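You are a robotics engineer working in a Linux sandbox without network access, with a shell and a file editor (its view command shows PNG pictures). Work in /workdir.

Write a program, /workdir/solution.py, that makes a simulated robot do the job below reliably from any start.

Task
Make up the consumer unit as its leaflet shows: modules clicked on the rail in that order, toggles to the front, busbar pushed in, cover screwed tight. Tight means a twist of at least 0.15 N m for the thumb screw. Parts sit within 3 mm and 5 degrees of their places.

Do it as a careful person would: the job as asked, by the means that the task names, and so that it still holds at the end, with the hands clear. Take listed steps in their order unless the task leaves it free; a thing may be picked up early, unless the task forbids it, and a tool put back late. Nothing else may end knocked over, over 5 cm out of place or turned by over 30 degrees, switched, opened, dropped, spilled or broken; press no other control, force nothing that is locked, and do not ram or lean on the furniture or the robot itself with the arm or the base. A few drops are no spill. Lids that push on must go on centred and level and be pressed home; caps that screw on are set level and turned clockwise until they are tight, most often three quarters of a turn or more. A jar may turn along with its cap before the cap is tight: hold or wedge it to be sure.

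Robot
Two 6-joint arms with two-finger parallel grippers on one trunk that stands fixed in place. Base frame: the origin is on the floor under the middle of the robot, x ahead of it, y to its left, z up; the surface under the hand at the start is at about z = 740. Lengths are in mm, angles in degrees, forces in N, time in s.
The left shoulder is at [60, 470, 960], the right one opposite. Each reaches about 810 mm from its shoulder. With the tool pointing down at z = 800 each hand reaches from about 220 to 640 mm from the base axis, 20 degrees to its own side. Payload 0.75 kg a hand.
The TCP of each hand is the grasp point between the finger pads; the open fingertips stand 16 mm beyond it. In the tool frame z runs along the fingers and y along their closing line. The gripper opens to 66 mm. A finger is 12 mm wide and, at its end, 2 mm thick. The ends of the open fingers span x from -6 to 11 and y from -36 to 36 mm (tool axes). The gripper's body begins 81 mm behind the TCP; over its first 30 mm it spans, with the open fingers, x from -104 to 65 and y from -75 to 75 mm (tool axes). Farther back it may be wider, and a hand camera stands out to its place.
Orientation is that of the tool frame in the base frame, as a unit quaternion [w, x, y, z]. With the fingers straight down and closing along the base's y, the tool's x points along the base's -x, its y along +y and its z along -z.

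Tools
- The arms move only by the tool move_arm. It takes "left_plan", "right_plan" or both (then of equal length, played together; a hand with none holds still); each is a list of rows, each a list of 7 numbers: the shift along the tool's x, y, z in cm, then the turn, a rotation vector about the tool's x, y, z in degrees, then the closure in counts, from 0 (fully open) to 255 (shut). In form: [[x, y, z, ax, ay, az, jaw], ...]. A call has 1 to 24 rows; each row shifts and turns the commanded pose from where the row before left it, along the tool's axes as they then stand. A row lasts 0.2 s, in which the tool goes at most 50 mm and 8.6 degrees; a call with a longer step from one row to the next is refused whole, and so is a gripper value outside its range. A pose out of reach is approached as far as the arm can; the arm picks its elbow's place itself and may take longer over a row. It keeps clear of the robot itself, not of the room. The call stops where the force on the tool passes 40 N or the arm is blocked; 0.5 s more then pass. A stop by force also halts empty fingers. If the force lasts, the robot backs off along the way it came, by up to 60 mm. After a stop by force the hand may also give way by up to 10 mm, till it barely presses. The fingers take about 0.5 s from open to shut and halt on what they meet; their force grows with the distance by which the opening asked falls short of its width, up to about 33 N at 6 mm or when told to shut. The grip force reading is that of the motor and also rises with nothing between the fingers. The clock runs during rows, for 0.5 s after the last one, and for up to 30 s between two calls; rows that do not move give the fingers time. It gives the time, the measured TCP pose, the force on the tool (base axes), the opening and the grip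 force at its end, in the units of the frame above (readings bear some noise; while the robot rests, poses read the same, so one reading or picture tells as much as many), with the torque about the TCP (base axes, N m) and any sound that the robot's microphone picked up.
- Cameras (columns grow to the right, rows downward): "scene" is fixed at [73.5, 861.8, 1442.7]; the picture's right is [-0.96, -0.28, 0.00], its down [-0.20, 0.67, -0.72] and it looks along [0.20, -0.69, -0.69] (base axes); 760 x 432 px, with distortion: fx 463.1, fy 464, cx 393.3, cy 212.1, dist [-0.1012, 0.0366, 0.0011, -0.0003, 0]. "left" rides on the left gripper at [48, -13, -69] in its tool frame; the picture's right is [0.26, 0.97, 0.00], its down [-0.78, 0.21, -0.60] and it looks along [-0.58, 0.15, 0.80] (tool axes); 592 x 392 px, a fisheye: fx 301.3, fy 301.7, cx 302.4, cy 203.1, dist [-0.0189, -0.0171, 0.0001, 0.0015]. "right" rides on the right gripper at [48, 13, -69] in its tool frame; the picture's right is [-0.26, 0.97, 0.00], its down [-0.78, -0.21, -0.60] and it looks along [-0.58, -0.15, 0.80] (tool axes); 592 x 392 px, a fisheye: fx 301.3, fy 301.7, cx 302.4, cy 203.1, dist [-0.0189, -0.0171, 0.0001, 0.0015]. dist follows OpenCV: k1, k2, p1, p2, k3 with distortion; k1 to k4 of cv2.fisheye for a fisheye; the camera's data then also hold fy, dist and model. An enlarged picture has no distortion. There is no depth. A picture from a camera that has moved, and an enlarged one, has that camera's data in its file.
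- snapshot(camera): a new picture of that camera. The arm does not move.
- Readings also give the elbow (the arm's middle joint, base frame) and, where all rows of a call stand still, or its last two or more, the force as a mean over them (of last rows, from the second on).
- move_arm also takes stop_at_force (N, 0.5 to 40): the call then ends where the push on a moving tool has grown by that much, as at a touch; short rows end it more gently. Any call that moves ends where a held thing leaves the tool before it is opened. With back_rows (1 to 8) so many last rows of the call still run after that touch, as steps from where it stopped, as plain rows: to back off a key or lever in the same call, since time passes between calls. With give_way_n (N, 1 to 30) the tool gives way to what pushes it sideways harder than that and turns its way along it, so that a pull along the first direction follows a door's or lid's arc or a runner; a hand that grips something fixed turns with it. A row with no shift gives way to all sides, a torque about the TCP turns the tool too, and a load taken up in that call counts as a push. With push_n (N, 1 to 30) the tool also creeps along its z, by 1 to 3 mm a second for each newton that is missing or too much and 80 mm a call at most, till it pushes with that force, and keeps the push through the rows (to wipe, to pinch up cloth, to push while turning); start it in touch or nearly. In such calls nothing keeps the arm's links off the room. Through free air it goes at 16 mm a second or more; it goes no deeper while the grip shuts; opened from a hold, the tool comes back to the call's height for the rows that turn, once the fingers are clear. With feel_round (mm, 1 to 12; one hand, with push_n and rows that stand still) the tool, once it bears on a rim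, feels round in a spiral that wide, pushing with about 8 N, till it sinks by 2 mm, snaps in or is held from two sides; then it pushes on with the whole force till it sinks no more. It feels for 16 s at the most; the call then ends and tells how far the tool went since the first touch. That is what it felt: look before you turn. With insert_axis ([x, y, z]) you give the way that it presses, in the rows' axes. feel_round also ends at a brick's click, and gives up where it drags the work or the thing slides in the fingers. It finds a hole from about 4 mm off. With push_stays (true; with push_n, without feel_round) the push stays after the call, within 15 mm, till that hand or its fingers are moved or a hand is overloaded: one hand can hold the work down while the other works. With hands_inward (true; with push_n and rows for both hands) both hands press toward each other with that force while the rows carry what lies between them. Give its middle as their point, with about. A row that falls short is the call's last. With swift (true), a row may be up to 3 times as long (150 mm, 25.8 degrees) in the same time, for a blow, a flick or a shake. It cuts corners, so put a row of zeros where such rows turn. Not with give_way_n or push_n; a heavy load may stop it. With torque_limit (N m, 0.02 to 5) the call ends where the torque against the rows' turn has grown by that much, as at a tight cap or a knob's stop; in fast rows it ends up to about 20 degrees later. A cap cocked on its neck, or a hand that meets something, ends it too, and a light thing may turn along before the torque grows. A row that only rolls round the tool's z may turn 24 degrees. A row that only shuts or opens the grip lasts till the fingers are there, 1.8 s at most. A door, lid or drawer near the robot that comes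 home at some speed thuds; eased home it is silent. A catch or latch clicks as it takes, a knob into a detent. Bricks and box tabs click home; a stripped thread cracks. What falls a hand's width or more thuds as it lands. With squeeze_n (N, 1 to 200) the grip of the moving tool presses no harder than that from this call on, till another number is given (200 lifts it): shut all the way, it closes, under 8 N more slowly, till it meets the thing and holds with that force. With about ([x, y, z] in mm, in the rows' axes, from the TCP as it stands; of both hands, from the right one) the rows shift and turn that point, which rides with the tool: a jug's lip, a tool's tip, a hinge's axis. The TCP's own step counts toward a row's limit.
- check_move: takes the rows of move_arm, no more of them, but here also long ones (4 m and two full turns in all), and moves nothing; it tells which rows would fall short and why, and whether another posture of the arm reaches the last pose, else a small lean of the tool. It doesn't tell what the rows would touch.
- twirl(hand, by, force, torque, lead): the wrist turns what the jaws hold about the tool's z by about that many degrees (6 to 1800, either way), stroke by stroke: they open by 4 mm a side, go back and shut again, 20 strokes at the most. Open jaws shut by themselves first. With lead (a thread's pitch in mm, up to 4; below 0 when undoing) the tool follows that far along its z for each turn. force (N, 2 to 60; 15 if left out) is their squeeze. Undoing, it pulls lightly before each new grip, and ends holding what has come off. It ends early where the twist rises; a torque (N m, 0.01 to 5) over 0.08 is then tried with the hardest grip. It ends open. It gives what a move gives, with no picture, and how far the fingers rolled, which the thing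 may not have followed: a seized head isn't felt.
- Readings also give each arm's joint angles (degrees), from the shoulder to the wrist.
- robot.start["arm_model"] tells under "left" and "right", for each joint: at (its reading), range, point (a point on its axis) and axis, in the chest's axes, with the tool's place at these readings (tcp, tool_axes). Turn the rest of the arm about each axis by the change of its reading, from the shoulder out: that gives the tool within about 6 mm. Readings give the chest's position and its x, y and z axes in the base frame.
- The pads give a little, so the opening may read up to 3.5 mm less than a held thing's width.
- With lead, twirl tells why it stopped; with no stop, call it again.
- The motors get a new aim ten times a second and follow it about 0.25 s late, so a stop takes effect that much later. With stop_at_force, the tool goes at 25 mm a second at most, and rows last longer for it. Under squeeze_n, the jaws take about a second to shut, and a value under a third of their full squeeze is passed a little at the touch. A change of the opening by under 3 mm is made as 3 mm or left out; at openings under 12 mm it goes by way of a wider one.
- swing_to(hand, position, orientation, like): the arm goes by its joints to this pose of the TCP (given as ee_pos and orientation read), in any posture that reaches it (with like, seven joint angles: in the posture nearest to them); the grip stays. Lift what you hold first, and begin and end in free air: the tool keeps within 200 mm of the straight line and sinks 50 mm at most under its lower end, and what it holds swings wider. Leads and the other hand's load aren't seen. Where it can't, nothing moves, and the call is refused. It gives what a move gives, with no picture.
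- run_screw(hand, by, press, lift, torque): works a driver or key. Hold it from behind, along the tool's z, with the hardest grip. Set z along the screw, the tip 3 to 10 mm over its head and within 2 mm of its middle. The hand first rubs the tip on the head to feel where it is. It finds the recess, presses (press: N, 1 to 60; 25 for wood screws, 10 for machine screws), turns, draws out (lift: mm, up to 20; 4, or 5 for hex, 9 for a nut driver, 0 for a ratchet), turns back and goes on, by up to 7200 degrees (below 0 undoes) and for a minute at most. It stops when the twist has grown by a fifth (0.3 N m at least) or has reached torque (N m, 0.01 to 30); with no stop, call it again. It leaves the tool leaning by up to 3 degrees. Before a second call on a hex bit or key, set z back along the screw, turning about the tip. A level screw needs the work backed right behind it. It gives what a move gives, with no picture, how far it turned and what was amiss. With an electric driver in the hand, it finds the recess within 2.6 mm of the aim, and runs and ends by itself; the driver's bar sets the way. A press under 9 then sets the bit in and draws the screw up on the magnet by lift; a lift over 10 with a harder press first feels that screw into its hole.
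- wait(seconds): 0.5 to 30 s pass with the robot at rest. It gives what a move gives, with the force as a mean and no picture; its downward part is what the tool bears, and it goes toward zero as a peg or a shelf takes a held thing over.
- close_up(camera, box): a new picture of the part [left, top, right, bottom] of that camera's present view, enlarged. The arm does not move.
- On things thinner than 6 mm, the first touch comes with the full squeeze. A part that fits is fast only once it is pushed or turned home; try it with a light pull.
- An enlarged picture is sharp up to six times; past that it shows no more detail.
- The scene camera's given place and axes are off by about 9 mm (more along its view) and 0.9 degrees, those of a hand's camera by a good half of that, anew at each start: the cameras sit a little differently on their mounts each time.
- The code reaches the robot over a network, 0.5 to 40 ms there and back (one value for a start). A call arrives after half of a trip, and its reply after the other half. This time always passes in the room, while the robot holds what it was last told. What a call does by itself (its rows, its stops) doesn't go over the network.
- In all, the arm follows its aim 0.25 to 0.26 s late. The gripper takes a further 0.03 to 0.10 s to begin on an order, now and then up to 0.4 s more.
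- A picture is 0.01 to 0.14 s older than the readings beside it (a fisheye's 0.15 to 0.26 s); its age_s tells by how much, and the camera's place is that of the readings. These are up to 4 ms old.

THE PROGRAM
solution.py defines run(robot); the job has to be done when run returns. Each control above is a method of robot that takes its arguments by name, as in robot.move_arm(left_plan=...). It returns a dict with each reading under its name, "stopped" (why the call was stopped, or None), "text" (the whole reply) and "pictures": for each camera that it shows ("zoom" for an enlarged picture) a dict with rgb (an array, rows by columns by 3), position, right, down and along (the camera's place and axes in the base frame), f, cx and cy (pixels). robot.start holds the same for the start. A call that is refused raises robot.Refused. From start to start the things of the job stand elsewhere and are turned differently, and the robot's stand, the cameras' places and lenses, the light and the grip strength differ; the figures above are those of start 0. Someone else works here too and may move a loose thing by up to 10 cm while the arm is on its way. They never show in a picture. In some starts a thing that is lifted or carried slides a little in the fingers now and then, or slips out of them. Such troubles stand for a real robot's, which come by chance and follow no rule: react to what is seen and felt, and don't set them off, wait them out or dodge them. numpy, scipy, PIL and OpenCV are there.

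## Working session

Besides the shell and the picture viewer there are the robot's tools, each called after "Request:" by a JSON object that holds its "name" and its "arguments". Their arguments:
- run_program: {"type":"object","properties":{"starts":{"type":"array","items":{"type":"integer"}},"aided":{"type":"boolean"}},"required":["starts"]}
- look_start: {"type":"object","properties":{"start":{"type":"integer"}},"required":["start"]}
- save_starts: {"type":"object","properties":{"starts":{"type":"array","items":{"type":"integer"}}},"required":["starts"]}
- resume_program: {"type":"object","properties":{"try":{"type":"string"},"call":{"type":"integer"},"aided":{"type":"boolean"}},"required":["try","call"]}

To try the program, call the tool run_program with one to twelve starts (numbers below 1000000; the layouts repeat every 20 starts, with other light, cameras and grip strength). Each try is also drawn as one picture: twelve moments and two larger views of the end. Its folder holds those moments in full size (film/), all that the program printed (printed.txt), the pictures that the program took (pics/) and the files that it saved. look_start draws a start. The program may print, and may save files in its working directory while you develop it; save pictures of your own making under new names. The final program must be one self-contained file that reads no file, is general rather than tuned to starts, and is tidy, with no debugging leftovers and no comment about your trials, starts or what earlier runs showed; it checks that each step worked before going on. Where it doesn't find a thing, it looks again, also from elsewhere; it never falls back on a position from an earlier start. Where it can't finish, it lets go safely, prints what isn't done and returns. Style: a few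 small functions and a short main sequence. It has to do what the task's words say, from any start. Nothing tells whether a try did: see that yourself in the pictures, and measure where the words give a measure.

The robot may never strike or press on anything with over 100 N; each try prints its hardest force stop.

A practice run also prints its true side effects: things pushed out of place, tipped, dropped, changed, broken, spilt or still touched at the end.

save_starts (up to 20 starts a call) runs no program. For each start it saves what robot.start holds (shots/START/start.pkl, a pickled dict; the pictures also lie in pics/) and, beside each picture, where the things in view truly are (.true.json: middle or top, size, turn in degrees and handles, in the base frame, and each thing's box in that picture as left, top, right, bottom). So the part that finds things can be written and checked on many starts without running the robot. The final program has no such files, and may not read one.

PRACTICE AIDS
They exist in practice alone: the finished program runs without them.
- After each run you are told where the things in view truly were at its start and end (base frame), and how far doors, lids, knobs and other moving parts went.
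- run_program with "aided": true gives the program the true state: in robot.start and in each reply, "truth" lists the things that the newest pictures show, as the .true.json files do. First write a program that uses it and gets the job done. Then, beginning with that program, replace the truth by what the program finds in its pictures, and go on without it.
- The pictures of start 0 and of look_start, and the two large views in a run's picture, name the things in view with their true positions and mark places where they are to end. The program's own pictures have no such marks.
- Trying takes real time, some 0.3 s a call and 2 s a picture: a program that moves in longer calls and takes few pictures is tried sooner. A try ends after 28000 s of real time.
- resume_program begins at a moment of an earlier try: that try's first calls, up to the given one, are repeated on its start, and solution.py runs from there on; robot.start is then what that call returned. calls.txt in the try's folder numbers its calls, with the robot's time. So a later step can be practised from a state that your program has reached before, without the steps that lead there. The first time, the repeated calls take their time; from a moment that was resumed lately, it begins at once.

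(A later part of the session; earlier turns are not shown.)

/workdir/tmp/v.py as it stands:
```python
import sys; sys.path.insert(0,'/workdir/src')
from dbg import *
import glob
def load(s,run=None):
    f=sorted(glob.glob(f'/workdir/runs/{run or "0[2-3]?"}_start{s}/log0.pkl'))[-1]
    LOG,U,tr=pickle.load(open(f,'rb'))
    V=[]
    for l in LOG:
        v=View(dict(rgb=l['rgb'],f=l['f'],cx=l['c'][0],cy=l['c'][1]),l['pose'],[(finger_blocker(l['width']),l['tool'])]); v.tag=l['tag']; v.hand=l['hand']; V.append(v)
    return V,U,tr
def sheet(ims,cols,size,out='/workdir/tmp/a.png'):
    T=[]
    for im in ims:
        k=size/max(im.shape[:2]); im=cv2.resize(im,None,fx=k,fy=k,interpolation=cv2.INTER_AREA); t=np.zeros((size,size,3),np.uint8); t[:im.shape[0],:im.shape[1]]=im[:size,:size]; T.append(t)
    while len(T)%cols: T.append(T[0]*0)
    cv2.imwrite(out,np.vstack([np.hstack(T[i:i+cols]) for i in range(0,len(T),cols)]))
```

Request:
{"name": "run_program", "arguments": {"starts": [136,137,138,139,140,141,142,143,144,145,146,147]}}

```text
start 136: the program ran to its end; ended at 1470 s after 847 calls; force stops 0; side effects: none; picture: runs/051_start136/film.png
truly, at the start (base frame, mm): consumer unit middle [290.0, 117.0, 779.0], turned -89.0 degrees; comb busbar middle [439.0, 150.0, 756.0], turned -89.0 degrees; unit cover middle [294.0, 402.0, 778.0], turned -89.0 degrees; red main switch middle [398.0, -71.0, 785.0], turned -89.0 degrees; black trip switch middle [264.0, -124.0, 785.0], turned -89.0 degrees; blue breaker middle [401.0, -181.0, 785.0], turned -89.0 degrees; yellow breaker middle [403.0, -276.0, 785.0], turned -89.0 degrees; blue breaker middle [267.0, -234.0, 785.0], turned -89.0 degrees; green breaker middle [400.0, -131.0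, 785.0], turned -89.0 degrees; yellow breaker middle [263.0, -64.0, 785.0], turned -89.0 degrees; green breaker middle [266.0, -184.0, 785.0], turned -89.0 degrees; blank module middle [402.0, -231.0, 781.0], turned -89.0 degrees; thumb screw middle [436.0, 45.0, 765.0], turned -89.0 degrees; thumb screw middle [437.0, -8.0, 765.0], turned -89.0 degrees; consumer unit kit board middle [320.0, 117.0, 751.0], turned -89.0 degrees; consumer unit leaflet middle [637.0, 57.0, 873.0], turned -98.0 degrees
truly, at the end (base frame, mm): consumer unit middle [289.0, 119.0, 779.0], turned -90.0 degrees; comb busbar middle [261.0, 101.0, 786.0], turned -90.0 degrees; unit cover middle [291.0, 117.0, 800.0], turned -90.0 degrees; red main switch middle [304.0, 200.0, 799.0], turned -90.0 degrees; black trip switch middle [304.0, 164.0, 799.0], turned -90.0 degrees; blue breaker middle [304.0, 137.0, 799.0], turned -90.0 degrees; yellow breaker middle [305.0, 65.0, 799.0], turned -90.0 degrees; blue breaker middle [305.0, 101.0, 799.0], turned -90.0 degrees; green breaker middle [305.0, 83.0, 799.0], turned -90.0 degrees; yellow breaker middle [304.0, 119.0, 799.0], turned -90.0 degrees; green breaker middle [305.0, 47.0, 799.0], turned -90.0 degrees; blank module middle [305.0, 29.0, 795.0], turned -90.0 degrees; thumb screw middle [218.0, 34.0, 814.0], turned 157.0 degrees; thumb screw middle [217.0, 204.0, 814.0], turned -161.0 degrees; consumer unit kit board middle [320.0, 118.0, 751.0], turned -89.0 degrees; consumer unit leaflet middle [637.0, 57.0, 873.0], turned -98.0 degrees
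truly, parts that move: brown mailer right inner wall turns from 90 (shut) to 0 (open) degrees: 0 at the start, 0 to 0 on the way, 0 at the end
Trouble: the left arm was stopped: stopped in row 9 (left hand): the held thing left the tool; the commanded pose is now the measured one.
Trouble: the right arm was stopped: stopped in row 7 (right hand): the held thing left the tool; the commanded pose is now the measured one.

start 137: the program ran to its end; ended at 1275 s after 781 calls; force stops 0; side effects: none; picture: runs/051_start137/film.png
truly, at the start (base frame, mm): consumer unit middle [360.0, 234.0, 779.0], turned -90.0 degrees; comb busbar middle [510.0, 264.0, 756.0], turned -90.0 degrees; unit cover middle [369.0, 519.0, 778.0], turned -90.0 degrees; red main switch middle [465.0, 44.0, 785.0], turned -90.0 degrees; black trip switch middle [330.0, -6.0, 785.0], turned -90.0 degrees; blue breaker middle [465.0, -66.0, 785.0], turned -90.0 degrees; yellow breaker middle [466.0, -161.0, 785.0], turned -90.0 degrees; blue breaker middle [331.0, -116.0, 785.0], turned -90.0 degrees; green breaker middle [465.0, -16.0, 785.0], turned -90.0 degrees; yellow breaker middle [330.0, 54.0, 785.0], turned -90.0 degrees; green breaker middle [330.0, -66.0, 785.0], turned -90.0 degrees; blank module middle [466.0, -116.0, 781.0], turned -90.0 degrees; thumb screw middle [505.0, 159.0, 765.0], turned -90.0 degrees; thumb screw middle [505.0, 106.0, 765.0], turned -90.0 degrees; consumer unit kit board middle [390.0, 234.0, 751.0], turned -90.0 degrees; consumer unit leaflet middle [706.0, 258.0, 873.0], turned -100.0 degrees
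truly, at the end (base frame, mm): consumer unit middle [360.0, 237.0, 779.0], turned -90.0 degrees; comb busbar middle [331.0, 219.0, 786.0], turned -90.0 degrees; unit cover middle [361.0, 235.0, 800.0], turned -90.0 degrees; red main switch middle [375.0, 318.0, 799.0], turned -90.0 degrees; black trip switch middle [375.0, 282.0, 799.0], turned -90.0 degrees; blue breaker middle [375.0, 255.0, 799.0], turned -90.0 degrees; yellow breaker middle [375.0, 237.0, 799.0], turned -90.0 degrees; blue breaker middle [375.0, 219.0, 799.0], turned -90.0 degrees; green breaker middle [375.0, 201.0, 799.0], turned -90.0 degrees; yellow breaker middle [375.0, 183.0, 799.0], turned -90.0 degrees; green breaker middle [375.0, 165.0, 799.0], turned -90.0 degrees; blank module middle [374.0, 147.0, 795.0], turned -90.0 degrees; thumb screw middle [288.0, 152.0, 814.0], turned -132.0 degrees; thumb screw middle [288.0, 322.0, 814.0], turned 106.0 degrees; consumer unit kit board middle [390.0, 235.0, 751.0], turned -90.0 degrees
truly, parts that move: brown mailer right inner wall turns from 90 (shut) to 0 (open) degrees: 0 at the start, 0 to 0 on the way, 0 at the end

start 138: the program ran to its end; ended at 1385 s after 820 calls; force stops 0; side effects: none; picture: runs/051_start138/film.png
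truly, at the start (base frame, mm): consumer unit middle [337.0, 132.0, 779.0], turned -91.0 degrees; comb busbar middle [486.0, 184.0, 756.0], turned 69.0 degrees; unit cover middle [352.0, 417.0, 778.0], turned -91.0 degrees; red main switch middle [440.0, -60.0, 785.0], turned -91.0 degrees; black trip switch middle [304.0, -108.0, 785.0], turned -91.0 degrees; blue breaker middle [438.0, -170.0, 785.0], turned -91.0 degrees; yellow breaker middle [437.0, -265.0, 785.0], turned -91.0 degrees; blue breaker middle [302.0, -218.0, 785.0], turned -91.0 degrees; green breaker middle [439.0, -120.0, 785.0], turned -91.0 degrees; yellow breaker middle [305.0, -48.0, 785.0], turned -91.0 degrees; green breaker middle [303.0, -168.0, 785.0], turned -91.0 degrees; blank module middle [437.0, -220.0, 781.0], turned -91.0 degrees; thumb screw middle [481.0, 55.0, 765.0], turned -91.0 degrees; thumb screw middle [481.0, 2.0, 765.0], turned -91.0 degrees; consumer unit kit board middle [367.0, 131.0, 751.0], turned -91.0 degrees; consumer unit leaflet middle [675.0, 169.0, 873.0], turned -85.0 degrees
truly, at the end (base frame, mm): consumer unit middle [336.0, 136.0, 779.0], turned -92.0 degrees; comb busbar middle [308.0, 119.0, 786.0], turned -92.0 degrees; unit cover middle [338.0, 134.0, 800.0], turned -92.0 degrees; red main switch middle [354.0, 216.0, 799.0], turned -92.0 degrees; black trip switch middle [353.0, 181.0, 799.0], turned -92.0 degrees; blue breaker middle [352.0, 154.0, 799.0], turned -92.0 degrees; yellow breaker middle [351.0, 136.0, 799.0], turned -92.0 degrees; blue breaker middle [351.0, 118.0, 799.0], turned -92.0 degrees; green breaker middle [350.0, 100.0, 799.0], turned -92.0 degrees; yellow breaker middle [350.0, 82.0, 799.0], turned -92.0 degrees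; green breaker middle [349.0, 64.0, 799.0], turned -92.0 degrees; blank module middle [349.0, 46.0, 795.0], turned -92.0 degrees; thumb screw middle [267.0, 223.0, 814.0], turned -129.0 degrees; thumb screw middle [262.0, 53.0, 814.0], turned -171.0 degrees; consumer unit kit board middle [368.0, 132.0, 751.0], turned -91.0 degrees; consumer unit leaflet middle [675.0, 169.0, 873.0], turned -85.0 degrees
truly, parts that move: brown mailer right inner wall turns from 90 (shut) to 0 (open) degrees: 0 at the start, 0 to 0 on the way, 0 at the end

start 139: the program ran to its end; ended at 1537 s after 1013 calls; force stops 0; side effects: none; picture: runs/051_start139/film.png
truly, at the start (base frame, mm): consumer unit middle [292.0, 330.0, 779.0], turned -90.0 degrees; comb busbar middle [442.0, 360.0, 756.0], turned -90.0 degrees; unit cover middle [301.0, 615.0, 778.0], turned -90.0 degrees; red main switch middle [398.0, 140.0, 785.0], turned -90.0 degrees; black trip switch middle [263.0, 90.0, 785.0], turned -90.0 degrees; blue breaker middle [399.0, 30.0, 785.0], turned -90.0 degrees; yellow breaker middle [399.0, -65.0, 785.0], turned -90.0 degrees; blue breaker middle [264.0, -20.0, 785.0], turned -90.0 degrees; green breaker middle [398.0, 80.0, 785.0], turned -90.0 degrees; yellow breaker middle [263.0, 150.0, 785.0], turned -90.0 degrees; green breaker middle [264.0, 30.0, 785.0], turned -90.0 degrees; blank module middle [399.0, -20.0, 781.0], turned -90.0 degrees; thumb screw middle [438.0, 255.0, 765.0], turned -90.0 degrees; thumb screw middle [438.0, 202.0, 765.0], turned -90.0 degrees; consumer unit kit board middle [322.0, 330.0, 751.0], turned -90.0 degrees; consumer unit leaflet middle [650.0, 337.0, 873.0], turned -99.0 degrees
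truly, at the end (base frame, mm): consumer unit middle [292.0, 333.0, 779.0], turned -92.0 degrees; comb busbar middle [263.0, 316.0, 786.0], turned -92.0 degrees; unit cover middle [292.0, 332.0, 800.0], turned -92.0 degrees; red main switch middle [309.0, 414.0, 799.0], turned -92.0 degrees; black trip switch middle [308.0, 378.0, 799.0], turned -92.0 degrees; blue breaker middle [307.0, 351.0, 799.0], turned -91.0 degrees; yellow breaker middle [307.0, 333.0, 799.0], turned -92.0 degrees; blue breaker middle [306.0, 315.0, 799.0], turned -92.0 degrees; green breaker middle [306.0, 297.0, 799.0], turned -92.0 degrees; yellow breaker middle [305.0, 279.0, 799.0], turned -92.0 degrees; green breaker middle [305.0, 261.0, 799.0], turned -92.0 degrees; blank module middle [304.0, 243.0, 795.0], turned -92.0 degrees; thumb screw middle [217.0, 250.0, 814.0], turned -170.0 degrees; thumb screw middle [222.0, 420.0, 814.0], turned -161.0 degrees; consumer unit kit board middle [324.0, 329.0, 751.0], turned -90.0 degrees
truly, parts that move: brown mailer right inner wall turns from 90 (shut) to 0 (open) degrees: 0 at the start, 0 to 0 on the way, 0 at the end
Trouble: the screw did not get tight.
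Trouble: the fingers missed the screw.
Trouble: the left arm was stopped: stopped in row 2 (left hand): the held thing left the tool; the commanded pose is now the measured one.

start 140: the program ran to its end; ended at 1490 s after 885 calls; force stops 0; side effects: none; picture: runs/051_start140/film.png
truly, at the start (base frame, mm): consumer unit middle [303.0, 163.0, 779.0], turned -91.0 degrees; comb busbar middle [453.0, 191.0, 756.0], turned -91.0 degrees; unit cover middle [317.0, 448.0, 778.0], turned -91.0 degrees; red main switch middle [406.0, -28.0, 785.0], turned -91.0 degrees; black trip switch middle [270.0, -77.0, 785.0], turned -91.0 degrees; blue breaker middle [404.0, -138.0, 785.0], turned -91.0 degrees; yellow breaker middle [403.0, -233.0, 785.0], turned -91.0 degrees; blue breaker middle [269.0, -187.0, 785.0], turned -91.0 degrees; green breaker middle [405.0, -88.0, 785.0], turned -91.0 degrees; yellow breaker middle [271.0, -17.0, 785.0], turned -91.0 degrees; green breaker middle [269.0, -137.0, 785.0], turned -91.0 degrees; blank module middle [404.0, -188.0, 781.0], turned -91.0 degrees; thumb screw middle [447.0, 86.0, 765.0], turned -91.0 degrees; thumb screw middle [471.0, 34.0, 760.0], turned -124.0 degrees; consumer unit kit board middle [333.0, 163.0, 751.0], turned -91.0 degrees; consumer unit leaflet middle [649.0, 110.0, 873.0], turned -89.0 degrees
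truly, at the end (base frame, mm): consumer unit middle [301.0, 169.0, 779.0], turned -92.0 degrees; comb busbar middle [272.0, 153.0, 786.0], turned -92.0 degrees; unit cover middle [302.0, 169.0, 800.0], turned -92.0 degrees; red main switch middle [318.0, 249.0, 799.0], turned -92.0 degrees; black trip switch middle [317.0, 213.0, 799.0], turned -92.0 degrees; blue breaker middle [316.0, 186.0, 799.0], turned -92.0 degrees; yellow breaker middle [316.0, 169.0, 799.0], turned -92.0 degrees; blue breaker middle [315.0, 151.0, 799.0], turned -92.0 degrees; green breaker middle [314.0, 133.0, 799.0], turned -92.0 degrees; yellow breaker middle [314.0, 115.0, 799.0], turned -92.0 degrees; green breaker middle [313.0, 97.0, 799.0], turned -92.0 degrees; blank module middle [312.0, 79.0, 795.0], turned -92.0 degrees; thumb screw middle [226.0, 87.0, 814.0], turned -168.0 degrees; thumb screw middle [232.0, 257.0, 814.0], turned -139.0 degrees; consumer unit kit board middle [333.0, 163.0, 751.0], turned -91.0 degrees; consumer unit leaflet middle [649.0, 110.0, 873.0], turned -89.0 degrees
truly, parts that move: brown mailer right inner wall turns from 90 (shut) to 0 (open) degrees: 0 at the start, 0 to 0 on the way, 0 at the end
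Trouble: no way to grip the screw part was found.
Trouble: no way to grip the screw part was found.
Trouble: the left arm was stopped: stopped in row 9 (left hand): the held thing left the tool; the commanded pose is now the measured one.

start 141: the program ran to its end; ended at 1276 s after 774 calls; force stops 0; side effects: none; picture: runs/051_start141/film.png
truly, at the start (base frame, mm): consumer unit middle [361.0, 275.0, 779.0], turned -90.0 degrees; comb busbar middle [521.0, 336.0, 756.0], turned -90.0 degrees; unit cover middle [372.0, 560.0, 778.0], turned -90.0 degrees; red main switch middle [465.0, 85.0, 785.0], turned -90.0 degrees; black trip switch middle [311.0, -134.0, 767.0], turned -114.0 degrees; blue breaker middle [465.0, -25.0, 785.0], turned -90.0 degrees; yellow breaker middle [464.0, -120.0, 785.0], turned -90.0 degrees; blue breaker middle [329.0, -75.0, 785.0], turned -90.0 degrees; green breaker middle [465.0, 25.0, 785.0], turned -90.0 degrees; yellow breaker middle [330.0, 95.0, 785.0], turned -90.0 degrees; green breaker middle [330.0, -25.0, 785.0], turned -90.0 degrees; blank module middle [464.0, -75.0, 781.0], turned -90.0 degrees; thumb screw middle [505.0, 199.0, 765.0], turned -90.0 degrees; thumb screw middle [505.0, 146.0, 765.0], turned -90.0 degrees; consumer unit kit board middle [391.0, 275.0, 751.0], turned -90.0 degrees; consumer unit leaflet middle [675.0, 270.0, 873.0], turned -85.0 degrees
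truly, at the end (base frame, mm): consumer unit middle [358.0, 280.0, 779.0], turned -91.0 degrees; comb busbar middle [329.0, 263.0, 786.0], turned -91.0 degrees; unit cover middle [359.0, 278.0, 800.0], turned -91.0 degrees; red main switch middle [374.0, 361.0, 799.0], turned -91.0 degrees; black trip switch middle [374.0, 325.0, 799.0], turned -91.0 degrees; blue breaker middle [373.0, 298.0, 799.0], turned -91.0 degrees; yellow breaker middle [373.0, 280.0, 799.0], turned -91.0 degrees; blue breaker middle [372.0, 262.0, 799.0], turned -91.0 degrees; green breaker middle [372.0, 244.0, 799.0], turned -91.0 degrees; yellow breaker middle [372.0, 226.0, 799.0], turned -91.0 degrees; green breaker middle [371.0, 208.0, 799.0], turned -91.0 degrees; blank module middle [371.0, 190.0, 795.0], turned -91.0 degrees; thumb screw middle [287.0, 367.0, 814.0], turned -149.0 degrees; thumb screw middle [284.0, 197.0, 814.0], turned -155.0 degrees; consumer unit kit board middle [391.0, 275.0, 751.0], turned -90.0 degrees
truly, parts that move: brown mailer right inner wall turns from 90 (shut) to 0 (open) degrees: 0 at the start, 0 to 0 on the way, 0 at the end

start 142: the program ran to its end; ended at 1388 s after 824 calls; force stops 0; side effects: none; picture: runs/051_start142/film.png
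truly, at the start (base frame, mm): consumer unit middle [336.0, 180.0, 779.0], turned -89.0 degrees; comb busbar middle [486.0, 211.0, 756.0], turned -89.0 degrees; unit cover middle [343.0, 465.0, 778.0], turned -89.0 degrees; red main switch middle [443.0, -9.0, 785.0], turned -89.0 degrees; black trip switch middle [309.0, -61.0, 785.0], turned -89.0 degrees; blue breaker middle [444.0, -119.0, 785.0], turned -89.0 degrees; yellow breaker middle [445.0, -214.0, 785.0], turned -89.0 degrees; blue breaker middle [310.0, -171.0, 785.0], turned -89.0 degrees; green breaker middle [444.0, -69.0, 785.0], turned -89.0 degrees; yellow breaker middle [308.0, -1.0, 785.0], turned -89.0 degrees; green breaker middle [309.0, -121.0, 785.0], turned -89.0 degrees; blank module middle [445.0, -169.0, 781.0], turned -89.0 degrees; thumb screw middle [482.0, 106.0, 765.0], turned -89.0 degrees; thumb screw middle [482.0, 53.0, 765.0], turned -89.0 degrees; consumer unit kit board middle [366.0, 180.0, 751.0], turned -89.0 degrees; consumer unit leaflet middle [679.0, 245.0, 873.0], turned -96.0 degrees
truly, at the end (base frame, mm): consumer unit middle [335.0, 183.0, 779.0], turned -90.0 degrees; comb busbar middle [307.0, 164.0, 786.0], turned -90.0 degrees; unit cover middle [337.0, 183.0, 800.0], turned -90.0 degrees; red main switch middle [350.0, 264.0, 799.0], turned -90.0 degrees; black trip switch middle [350.0, 228.0, 799.0], turned -90.0 degrees; blue breaker middle [350.0, 201.0, 799.0], turned -90.0 degrees; yellow breaker middle [350.0, 183.0, 799.0], turned -90.0 degrees; blue breaker middle [350.0, 165.0, 799.0], turned -90.0 degrees; green breaker middle [350.0, 147.0, 799.0], turned -90.0 degrees; yellow breaker middle [350.0, 129.0, 799.0], turned -90.0 degrees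; green breaker middle [350.0, 111.0, 799.0], turned -90.0 degrees; blank module middle [351.0, 93.0, 795.0], turned -90.0 degrees; thumb screw middle [263.0, 268.0, 814.0], turned -147.0 degrees; thumb screw middle [263.0, 98.0, 814.0], turned -162.0 degrees; consumer unit kit board middle [367.0, 180.0, 751.0], turned -89.0 degrees
truly, parts that move: brown mailer right inner wall turns from 90 (shut) to 0 (open) degrees: 0 at the start, 0 to 0 on the way, 0 at the end
Trouble: the right arm was stopped: stopped in row 9 (right hand): the held thing left the tool; the commanded pose is now the measured one.
Trouble: the fingers missed the cover part.

start 143: the program ran to its end; ended at 1115 s after 687 calls; force stops 0; side effects: none; picture: runs/051_start143/film.png
truly, at the start (base frame, mm): consumer unit middle [333.0, 316.0, 779.0], turned -90.0 degrees; comb busbar middle [463.0, 350.0, 756.0], turned -90.0 degrees; unit cover middle [322.0, 604.0, 778.0], turned -90.0 degrees; red main switch middle [420.0, 129.0, 785.0], turned -90.0 degrees; black trip switch middle [285.0, 79.0, 785.0], turned -90.0 degrees; blue breaker middle [420.0, 19.0, 785.0], turned -90.0 degrees; yellow breaker middle [421.0, -76.0, 785.0], turned -90.0 degrees; blue breaker middle [285.0, -31.0, 785.0], turned -90.0 degrees; green breaker middle [420.0, 69.0, 785.0], turned -90.0 degrees; yellow breaker middle [285.0, 139.0, 785.0], turned -90.0 degrees; green breaker middle [285.0, 19.0, 785.0], turned -90.0 degrees; blank module middle [420.0, -31.0, 781.0], turned -90.0 degrees; thumb screw middle [459.0, 245.0, 765.0], turned -90.0 degrees; thumb screw middle [459.0, 192.0, 765.0], turned -90.0 degrees; consumer unit kit board middle [344.0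, 319.0, 751.0], turned -90.0 degrees; consumer unit leaflet middle [622.0, 383.0, 873.0], turned -89.0 degrees
truly, at the end (base frame, mm): consumer unit middle [331.0, 319.0, 779.0], turned -90.0 degrees; comb busbar middle [303.0, 302.0, 786.0], turned -90.0 degrees; unit cover middle [330.0, 317.0, 800.0], turned -91.0 degrees; red main switch middle [346.0, 400.0, 799.0], turned -90.0 degrees; black trip switch middle [346.0, 364.0, 799.0], turned -90.0 degrees; blue breaker middle [346.0, 337.0, 799.0], turned -90.0 degrees; yellow breaker middle [346.0, 319.0, 799.0], turned -90.0 degrees; blue breaker middle [346.0, 301.0, 799.0], turned -90.0 degrees; green breaker middle [346.0, 283.0, 799.0], turned -90.0 degrees; yellow breaker middle [346.0, 265.0, 799.0], turned -90.0 degrees; green breaker middle [346.0, 247.0, 799.0], turned -90.0 degrees; blank module middle [345.0, 230.0, 795.0], turned -90.0 degrees; thumb screw middle [259.0, 404.0, 814.0], turned -126.0 degrees; thumb screw middle [259.0, 234.0, 814.0], turned -147.0 degrees; consumer unit kit board middle [344.0, 320.0, 751.0], turned -90.0 degrees

start 144: the program ran to its end; ended at 1349 s after 820 calls; force stops 0; side effects: none; picture: runs/051_start144/film.png
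truly, at the start (base frame, mm): consumer unit middle [298.0, 173.0, 779.0], turned -88.0 degrees; comb busbar middle [447.0, 207.0, 756.0], turned -88.0 degrees; unit cover middle [300.0, 458.0, 778.0], turned -88.0 degrees; red main switch middle [409.0, -14.0, 785.0], turned -88.0 degrees; black trip switch middle [275.0, -68.0, 785.0], turned -88.0 degrees; blue breaker middle [412.0, -124.0, 785.0], turned -88.0 degrees; yellow breaker middle [415.0, -219.0, 785.0], turned -88.0 degrees; blue breaker middle [279.0, -178.0, 785.0], turned -88.0 degrees; green breaker middle [411.0, -74.0, 785.0], turned -88.0 degrees; yellow breaker middle [274.0, -8.0, 785.0], turned -88.0 degrees; green breaker middle [277.0, -128.0, 785.0], turned -88.0 degrees; blank module middle [414.0, -174.0, 781.0], turned -88.0 degrees; thumb screw middle [445.0, 102.0, 765.0], turned -88.0 degrees; thumb screw middle [447.0, 49.0, 765.0], turned -88.0 degrees; consumer unit kit board middle [328.0, 173.0, 751.0], turned -88.0 degrees; consumer unit leaflet middle [620.0, 227.0, 873.0], turned -86.0 degrees
truly, at the end (base frame, mm): consumer unit middle [299.0, 176.0, 779.0], turned -89.0 degrees; comb busbar middle [271.0, 156.0, 786.0], turned -89.0 degrees; unit cover middle [299.0, 175.0, 800.0], turned -89.0 degrees; red main switch middle [313.0, 257.0, 799.0], turned -89.0 degrees; black trip switch middle [313.0, 221.0, 799.0], turned -89.0 degrees; blue breaker middle [313.0, 194.0, 799.0], turned -89.0 degrees; yellow breaker middle [314.0, 176.0, 799.0], turned -89.0 degrees; blue breaker middle [314.0, 158.0, 799.0], turned -89.0 degrees; green breaker middle [314.0, 140.0, 799.0], turned -89.0 degrees; yellow breaker middle [314.0, 122.0, 799.0], turned -89.0 degrees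; green breaker middle [315.0, 104.0, 799.0], turned -89.0 degrees; blank module middle [315.0, 86.0, 795.0], turned -89.0 degrees; thumb screw middle [226.0, 260.0, 814.0], turned -134.0 degrees; thumb screw middle [228.0, 90.0, 814.0], turned 159.0 degrees; consumer unit kit board middle [329.0, 174.0, 751.0], turned -88.0 degrees; consumer unit leaflet middle [620.0, 227.0, 873.0], turned -86.0 degrees
truly, parts that move: brown mailer right inner wall turns from 90 (shut) to 0 (open) degrees: 0 at the start, 0 to 0 on the way, 0 at the end
Trouble: the left arm was stopped: stopped in row 2 (left hand): the held thing left the tool; the commanded pose is now the measured one.

start 145: the program ran to its end; ended at 1451 s after 858 calls; force stops 1, the hardest at 40 N; side effects: none; picture: runs/051_start145/film.png
truly, at the start (base frame, mm): consumer unit middle [347.0, 166.0, 779.0], turned -89.0 degrees; comb busbar middle [497.0, 197.0, 756.0], turned -89.0 degrees; unit cover middle [354.0, 451.0, 778.0], turned -89.0 degrees; red main switch middle [455.0, -23.0, 785.0], turned -89.0 degrees; black trip switch middle [320.0, -75.0, 785.0], turned -89.0 degrees; blue breaker middle [456.0, -133.0, 785.0], turned -89.0 degrees; yellow breaker middle [457.0, -228.0, 785.0], turned -89.0 degrees; blue breaker middle [322.0, -185.0, 785.0], turned -89.0 degrees; green breaker middle [455.0, -83.0, 785.0], turned -89.0 degrees; yellow breaker middle [319.0, -15.0, 785.0], turned -89.0 degrees; green breaker middle [321.0, -135.0, 785.0], turned -89.0 degrees; blank module middle [457.0, -183.0, 781.0], turned -89.0 degrees; thumb screw middle [493.0, 92.0, 765.0], turned -89.0 degrees; thumb screw middle [494.0, 39.0, 765.0], turned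 -89.0 degrees; consumer unit kit board middle [377.0, 166.0, 751.0], turned -89.0 degrees
truly, at the end (base frame, mm): consumer unit middle [347.0, 168.0, 779.0], turned -89.0 degrees; comb busbar middle [319.0, 150.0, 786.0], turned -90.0 degrees; unit cover middle [348.0, 167.0, 800.0], turned -90.0 degrees; red main switch middle [362.0, 248.0, 799.0], turned -89.0 degrees; black trip switch middle [362.0, 213.0, 799.0], turned -89.0 degrees; blue breaker middle [362.0, 186.0, 799.0], turned -89.0 degrees; yellow breaker middle [362.0, 168.0, 799.0], turned -89.0 degrees; blue breaker middle [362.0, 150.0, 799.0], turned -89.0 degrees; green breaker middle [362.0, 132.0, 799.0], turned -89.0 degrees; yellow breaker middle [363.0, 114.0, 799.0], turned -89.0 degrees; green breaker middle [363.0, 96.0, 799.0], turned -89.0 degrees; blank module middle [362.0, 78.0, 795.0], turned -89.0 degrees; thumb screw middle [276.0, 82.0, 814.0], turned -142.0 degrees; thumb screw middle [274.0, 252.0, 814.0], turned -7.0 degrees; consumer unit kit board middle [378.0, 166.0, 751.0], turned -89.0 degrees
truly, parts that move: brown mailer right inner wall turns from 90 (shut) to 0 (open) degrees: 0 at the start, 0 to 0 on the way, 0 at the end
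Trouble: the left arm was stopped: stopped in row 7 (left hand): the force on the tool passed its limit at 40 N (the readings are from after the stop); the commanded pose is now the measured one.
Trouble: the screw part is not where it was.

start 146: the program ran to its end; ended at 1384 s after 815 calls; force stops 0; side effects: none; picture: runs/051_start146/film.png
truly, at the start (base frame, mm): consumer unit middle [298.0, 120.0, 779.0], turned -90.0 degrees; comb busbar middle [448.0, 150.0, 756.0], turned -90.0 degrees; unit cover middle [308.0, 405.0, 778.0], turned -90.0 degrees; red main switch middle [317.0, -286.0, 767.0], turned -65.0 degrees; black trip switch middle [268.0, -120.0, 785.0], turned -90.0 degrees; blue breaker middle [403.0, -180.0, 785.0], turned -90.0 degrees; yellow breaker middle [403.0, -275.0, 785.0], turned -90.0 degrees; blue breaker middle [268.0, -230.0, 785.0], turned -90.0 degrees; green breaker middle [403.0, -130.0, 785.0], turned -90.0 degrees; yellow breaker middle [268.0, -60.0, 785.0], turned -90.0 degrees; green breaker middle [268.0, -180.0, 785.0], turned -90.0 degrees; blank module middle [403.0, -230.0, 781.0], turned -90.0 degrees; thumb screw middle [443.0, 45.0, 765.0], turned -90.0 degrees; thumb screw middle [443.0, -8.0, 765.0], turned -90.0 degrees; consumer unit kit board middle [328.0, 120.0, 751.0], turned -90.0 degrees; consumer unit leaflet middle [640.0, 36.0, 873.0], turned -84.0 degrees
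truly, at the end (base frame, mm): consumer unit middle [296.0, 123.0, 779.0], turned -90.0 degrees; comb busbar middle [267.0, 106.0, 786.0], turned -91.0 degrees; unit cover middle [297.0, 122.0, 800.0], turned -91.0 degrees; red main switch middle [312.0, 204.0, 799.0], turned -90.0 degrees; black trip switch middle [311.0, 168.0, 799.0], turned -91.0 degrees; blue breaker middle [311.0, 141.0, 799.0], turned -90.0 degrees; yellow breaker middle [311.0, 123.0, 799.0], turned -90.0 degrees; blue breaker middle [311.0, 105.0, 799.0], turned -90.0 degrees; green breaker middle [311.0, 87.0, 799.0], turned -90.0 degrees; yellow breaker middle [310.0, 69.0, 799.0], turned -90.0 degrees; green breaker middle [310.0, 51.0, 799.0], turned -90.0 degrees; blank module middle [310.0, 33.0, 795.0], turned -90.0 degrees; thumb screw middle [225.0, 209.0, 814.0], turned -149.0 degrees; thumb screw middle [223.0, 39.0, 814.0], turned 152.0 degrees; consumer unit kit board middle [328.0, 120.0, 751.0], turned -90.0 degrees; consumer unit leaflet middle [640.0, 36.0, 873.0], turned -84.0 degrees
truly, parts that move: brown mailer right inner wall turns from 90 (shut) to 0 (open) degrees: 0 at the start, 0 to 0 on the way, 0 at the end

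start 147: the program ran to its end; ended at 1435 s after 850 calls; force stops 0; side effects: none; picture: runs/051_start147/film.png
truly, at the start (base frame, mm): consumer unit middle [349.0, 153.0, 779.0], turned -88.0 degrees; comb busbar middle [498.0, 187.0, 756.0], turned -88.0 degrees; unit cover middle [351.0, 438.0, 778.0], turned -88.0 degrees; red main switch middle [459.0, -34.0, 785.0], turned -88.0 degrees; black trip switch middle [384.0, -261.0, 767.0], turned -78.0 degrees; blue breaker middle [463.0, -144.0, 785.0], turned -88.0 degrees; yellow breaker middle [465.0, -239.0, 785.0], turned -88.0 degrees; blue breaker middle [329.0, -198.0, 785.0], turned -88.0 degrees; green breaker middle [461.0, -94.0, 785.0], turned -88.0 degrees; yellow breaker middle [324.0, -28.0, 785.0], turned -88.0 degrees; green breaker middle [328.0, -148.0, 785.0], turned -88.0 degrees; blank module middle [464.0, -194.0, 781.0], turned -88.0 degrees; thumb screw middle [496.0, 82.0, 765.0], turned -88.0 degrees; thumb screw middle [498.0, 29.0, 765.0], turned -88.0 degrees; consumer unit kit board middle [379.0, 154.0, 751.0], turned -88.0 degrees; consumer unit leaflet middle [689.0, 56.0, 873.0], turned -94.0 degrees
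truly, at the end (base frame, mm): consumer unit middle [347.0, 156.0, 779.0], turned -89.0 degrees; comb busbar middle [320.0, 137.0, 786.0], turned -89.0 degrees; unit cover middle [349.0, 154.0, 800.0], turned -89.0 degrees; red main switch middle [361.0, 237.0, 799.0], turned -89.0 degrees; black trip switch middle [362.0, 201.0, 799.0], turned -89.0 degrees; blue breaker middle [362.0, 174.0, 799.0], turned -89.0 degrees; yellow breaker middle [362.0, 156.0, 799.0], turned -89.0 degrees; blue breaker middle [363.0, 138.0, 799.0], turned -89.0 degrees; green breaker middle [363.0, 120.0, 799.0], turned -89.0 degrees; yellow breaker middle [363.0, 102.0, 799.0], turned -89.0 degrees; green breaker middle [364.0, 84.0, 799.0], turned -89.0 degrees; blank module middle [364.0, 66.0, 795.0], turned -89.0 degrees; thumb screw middle [274.0, 240.0, 814.0], turned -146.0 degrees; thumb screw middle [277.0, 70.0, 814.0], turned -158.0 degrees; consumer unit kit board middle [379.0, 154.0, 751.0], turned -88.0 degrees; consumer unit leaflet middle [689.0, 56.0, 873.0], turned -94.0 degrees
truly, parts that move: brown mailer right inner wall turns from 90 (shut) to 0 (open) degrees: 0 at the start, 0 to 0 on the way, 0 at the end
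Trouble: the right arm was stopped: stopped in row 6 (right hand): the held thing left the tool; the commanded pose is now the measured one.
Trouble: the right arm was stopped: stopped in row 5 (right hand): the held thing left the tool; the commanded pose is now the measured one.
```

```bash
cd /workdir; cmp solution.py old/solution_050.py && echo same; wc solution.py; ls runs | tail -20; cat tmp/ends.py
```

```text
same
  1973  13472 100890 solution.py
047_start134
047_start135
049_start220
049_start223
049_start226
049_start229
049_start234
049_start238
051_start136
051_start137
051_start138
051_start139
051_start140
051_start141
051_start142
051_start143
051_start144
051_start145
051_start146
051_start147
# last close-ups of tries: ends.py run k(s) starts...
from v import *
run=sys.argv[1]; ks=[int(k) for k in sys.argv[2].split(',')]; ims=[]
for s in sys.argv[3:]:
    F=sorted(glob.glob(f'/workdir/runs/{run}_start{s}/pics/*_zoom.png'),key=lambda f:int(f.split('/')[-1].split('_')[0]))
    for k in ks:
        im=cv2.imread(F[k]); cv2.putText(im,f'{s} {F[k].split("/")[-1][:3]}',(5,25),0,.9,(0,255,255),2); ims.append(im)
sheet(ims,4,420)
```

```bash
cd /workdir; for s in 136 139 140 145; do echo "== $s"; cat runs/051_start$s/printed.txt | tail -40; done; ls runs/051_start139
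```

```text
== 136
Trouble: the left arm was stopped: stopped in row 9 (left hand): the held thing left the tool; the commanded pose is now the measured one.
Trouble: the right arm was stopped: stopped in row 7 (right hand): the held thing left the tool; the commanded pose is now the measured one.
== 139
Trouble: the screw did not get tight.
Trouble: the fingers missed the screw.
Trouble: the left arm was stopped: stopped in row 2 (left hand): the held thing left the tool; the commanded pose is now the measured one.
== 140
Trouble: no way to grip the screw part was found.
Trouble: no way to grip the screw part was found.
Trouble: the left arm was stopped: stopped in row 9 (left hand): the held thing left the tool; the commanded pose is now the measured one.
== 145
Trouble: the left arm was stopped: stopped in row 7 (left hand): the force on the tool passed its limit at 40 N (the readings are from after the stop); the commanded pose is now the measured one.
Trouble: the screw part is not where it was.
calls.txt
film
film.png
pics
printed.txt
solution.py
```

```bash
cd /workdir/tmp; python3 ends.py 051 -2,-1 136 137 138 139 140 141; cp a.png a1.png; python3 ends.py 051 -2,-1 142 143 144 145 146 147; cp a.png a2.png; tail -60 ../runs/051_start139/calls.txt | cut -c1-260
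```

```text
954 1460.3 s move_arm
955 1461.6 s move_arm
956 1462.9 s move_arm
957 1464.0 s move_arm
958 1465.2 s move_arm
959 1466.3 s move_arm
960 1467.4 s move_arm
961 1468.5 s move_arm
962 1469.5 s move_arm
963 1470.8 s move_arm
964 1472.5 s move_arm
965 1473.4 s move_arm
966 1474.3 s move_arm
967 1475.3 s move_arm
968 1476.6 s move_arm
969 1478.1 s move_arm
970 1479.2 s move_arm
971 1480.3 s move_arm
972 1481.5 s move_arm
973 1482.6 s move_arm
974 1483.7 s move_arm
975 1485.1 s move_arm
976 1486.0 s move_arm
977 1487.0 s move_arm
978 1488.3 s move_arm
979 1489.6 s move_arm
980 1491.8 s move_arm
981 1491.8 s close_up
982 1491.9 s close_up
983 1494.3 s move_arm
984 1496.3 s move_arm
985 1497.2 s move_arm
986 1498.1 s move_arm
987 1499.4 s move_arm
988 1504.2 s move_arm
989 1505.3 s move_arm
990 1506.4 s move_arm
991 1507.5 s move_arm
992 1508.6 s move_arm
993 1509.8 s move_arm
994 1510.8 s move_arm
995 1512.1 s move_arm
996 1515.2 s move_arm
997 1516.2 s move_arm
998 1517.1 s move_arm
999 1518.0 s move_arm
1000 1519.3 s move_arm
1001 1520.5 s move_arm
1002 1521.7 s move_arm
1003 1522.8 s move_arm
1004 1523.9 s move_arm
1005 1525.0 s move_arm
1006 1526.2 s move_arm
1007 1527.1 s move_arm
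1008 1528.2 s move_arm
1009 1529.9 s move_arm
1010 1530.0 s close_up
1011 1530.7 s close_up
1012 1532.2 s move_arm
1013 1537.0 s move_arm
```

View /workdir/runs/051_start139/film.png

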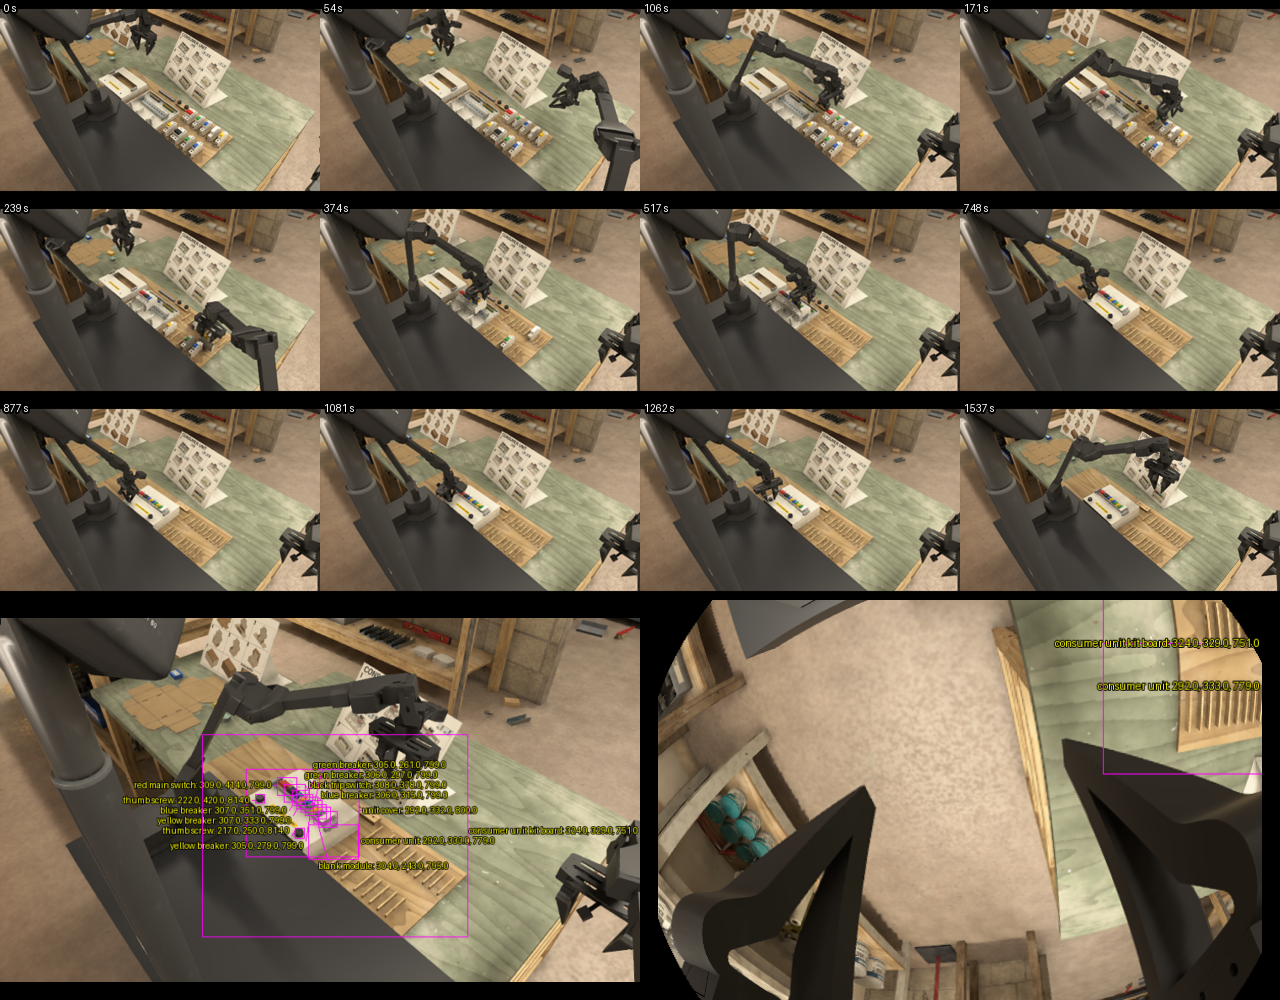

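```bash
cd /workdir; grep -n "def " solution.py | tail -50; grep -n "did not get tight" -B70 -A40 solution.py | sed -n 1,200p
```

```text
1405:    def fallen(self, views, thing, x, y):
1410:    def match(self, things, guess, group, fits, views, doubt=0.0):
1424:    def accept(self, fits, least, views, nameless=False):
1436:    def on_tiptoe(self, thing, T):
1441:    def barred(self, thing, T):
1443:        def in_the_way(other):
1450:    def place(self, thing, T, views):
1462:    def find_board(self, views, area):
1470:    def refind(self, view, thing, spread, echoes=()):
1480:    def refine(self, arm, thing):
1487:    def check_load(self, arm, view, spread):
1496:def track(view, thing, T, spreads, frame, others, echoes=()):
1517:    def __init__(self, bench, arm, base, place):
1520:    def tool(self, x=0.0, y=0.0, z=0.0):
1523:    def off(self):
1526:    def look(self, spread=3):
1534:    def approach(self, *offsets):
1542:    def bear(self, force, *offsets):
1547:    def press(self, force, x, y, slant=0.0):
1551:    def set_down(self):
1558:def take(bench, arm, thing, grasp):
1591:def let_go(bench, arm, opening=None):
1602:def put_down(bench, arm, places=None, costs=None):
1620:def make_room(bench, thing, goal):
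1622:    def helps(gone):
1638:def fetch(bench, name, place):
1670:def rub_in(seat, upper, lower):
1687:def click_on(bench, name, x):
1710:def lay_busbar(bench, aside):
1724:def push_busbar(bench):
1729:    def off():
1732:    def ready():
1735:    def tips(y, z=36, x=0.0):
1738:    def look(echoes=()):
1743:    def push(force, y, x=0.0):
1777:def put_cover_on(bench):
1810:def over_post(bench, at, yaw, z):
1816:def find_post(bench, x):
1827:def stand_screw(bench, x):
1850:def turn_screw(bench, knob, x, strokes):
1855:    def tool(yaw, z=6.5):
1858:    def look():
1892:def stands_in(bench, knob, x):
1896:def start_screw(bench, x):
1906:def tighten_screw(bench, x):
1913:def recover(bench, afresh):
1933:def attempt(bench, step, *arguments):
1945:def clear_away(bench):
1956:def plan_of_work():
1964:def run(robot):
1838-        sunk = top - seat.bear(2, (*aim, top - 7))
1839-        if 3.4 < sunk < 4.6:
1840-            sunk = top - seat.bear(2, (*seat.off()[:2], top - 8))
1841-        if sunk > 4.5:
1842-            return let_go(bench, arm, 32)
1843-        arm.go(seat.tool(*seat.off()[:2], 13), seat.tool(0, 11, 11), step=4)
1844-        top = np.clip(seat.bear(1, (0, 11, 3.5)), 4.5, 8.5)
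1845-        arm.go(seat.tool(0, 11, 19), seat.tool(0, 0, 19), step=6)
1846-        seat.look()
1847-    raise Trouble('the screw did not go into its post')
1848-
1849-
1850-def turn_screw(bench, knob, x, strokes):
1851-    """Turns the screw in the post at x down, stroke by stroke, with a grip that slips before the thread
1852-    would strip. Tells whether it is tight, by the twist of the last two strokes."""
1853-    arm, unit = bench.left, bench.unit
1854-
1855-    def tool(yaw, z=6.5):
1856-        return over_post(bench, knob.pose[:3, 3], yaw, z)
1857-
1858-    def look():
1859-        bench.refind(arm.picture(WIDE), unit, (3, 3, 1.5, 0.3, 0.3, 1))
1860-        knob.pose = unit.pose @ shift(x, POST_Y, POST_TOP - 5)
1861-        bench.refind(arm.look(apply(knob.pose, knob.corners)), knob, (1, 1, 3, 1, 1, 1))
1862-        if not stands_in(bench, knob, x):
1863-            raise Trouble('the screw does not stand in its post')
1864-        return (inv(unit.pose) @ knob.pose)[2, 3]
1865-
1866-    bench.use(arm)
1867-    arm.opening = 34
1868-    arm.grip(34, at_once=False)
1869-    arm.travel(tool(0, 42), bench.level + HOVER + 10)
1870-    look()
1871-    arm.go(tool(0), step=8)
1872-    twist = 0
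1873-    for _ in range(strokes):
1874-        arm.roll(arm.q[5] + arm.lead[5] - 105)
1875-        arm.settle(tool(105), 1.8, 2)
1876-        arm.let_up()
1877-        arm.grip(0)
1878-        if abs(arm.width - 22) > 3:
1879-            raise Trouble('the fingers missed the screw')
1880-        before, twist = twist, arm.roll(205, torque_limit=0.2)
1881-        if twist > 0.1 or arm.reply['stopped']:
1882-            twist = np.mean([arm.roll(8) for _ in range(5)][1:])
1883-        arm.let_up()
1884-        arm.grip(34)
1885-        tight = twist > 0.15 and before + twist > 2 * 0.19
1886-        if tight:
1887-            break
1888-    arm.go(tool(np.clip(arm.q[5], -105, 105), 42), step=15)
1889-    return tight and look() < POST_TOP - 6
1890-
1891-
1892-def stands_in(bench, knob, x):
1893-    return knob.pose[2, 2] > 0.98 and norm(apply(inv(bench.unit.pose), knob.pose[:3, 3]) - [x, POST_Y, POST_TOP - 5]) < 7
1894-
1895-
1896-def start_screw(bench, x):
1897-    """Stands a screw in the post at x and turns it till its thread holds it."""
1898-    knob = bench.left.load or bench.pick('screw')
1899-    if bench.left.load or not stands_in(bench, knob, x):
1900-        stand_screw(bench, x)
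1901-    turn_screw(bench, knob, x, 2)
1902-    bench.loose.remove(knob)
1903-    bench.screws[x] = knob
1904-
1905-
1906-def tighten_screw(bench, x):
1907-    if not turn_screw(bench, bench.screws[x], x, 16):
1908:        raise Trouble('the screw did not get tight')
1909-
1910-
1911-# ---------------------------------------------------------------- the job
1912-
1913-def recover(bench, afresh):
1914-    """Draws the working hand back. A load is put down unless it can be kept for another try. What is missing is
1915-    sought round where it was; where that fails or a fresh start is called for, all things are found again."""
1916-    arm = bench.working or bench.left
1917-    arm.let_up()
1918-    if arm.load and arm.width < max(arm.span - 5, 1.3):
1919-        arm.load.lost = True
1920-    if not arm.load or arm.load.lost:
1921-        let_go(bench, arm)
1922-    else:
1923-        arm.go(arm.nearest(arm.raised(shift(z=10) @ arm.pose, bench.level + CARRY)), step=10)
1924-        if bench.last_grasp and not bench.unit.lost and (not afresh or arm.load.stands):
1925-            return
1926-        put_down(bench, arm)
1927-    if bench.missing() and not (afresh or bench.unit.lost):
1928-        bench.look_round(arm)
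1929-    if afresh or bench.missing():
1930-        bench.survey()
1931-
1932-
1933-def attempt(bench, step, *arguments):
1934-    """Does a step; after trouble, tidies up and tries it again."""
1935-    for tries in range(13):
1936-        try:
1937-            if tries:
1938-                recover(bench, afresh=tries % 2 == 0)
1939-            return step(bench, *arguments)
1940-        except (Trouble, bench.left.robot.Refused) as trouble:
1941-            print(f'Trouble: {trouble}.')
1942-    raise Trouble('there was too much trouble')
1943-
1944-
1945-def clear_away(bench):
1946-    """Puts down what is still held and takes both hands out of the way."""
1947-    for arm, pose in (bench.right, bench.PARKED['right']), (bench.left, down((330, 60, 1060), 0)):
1948-        try:
```

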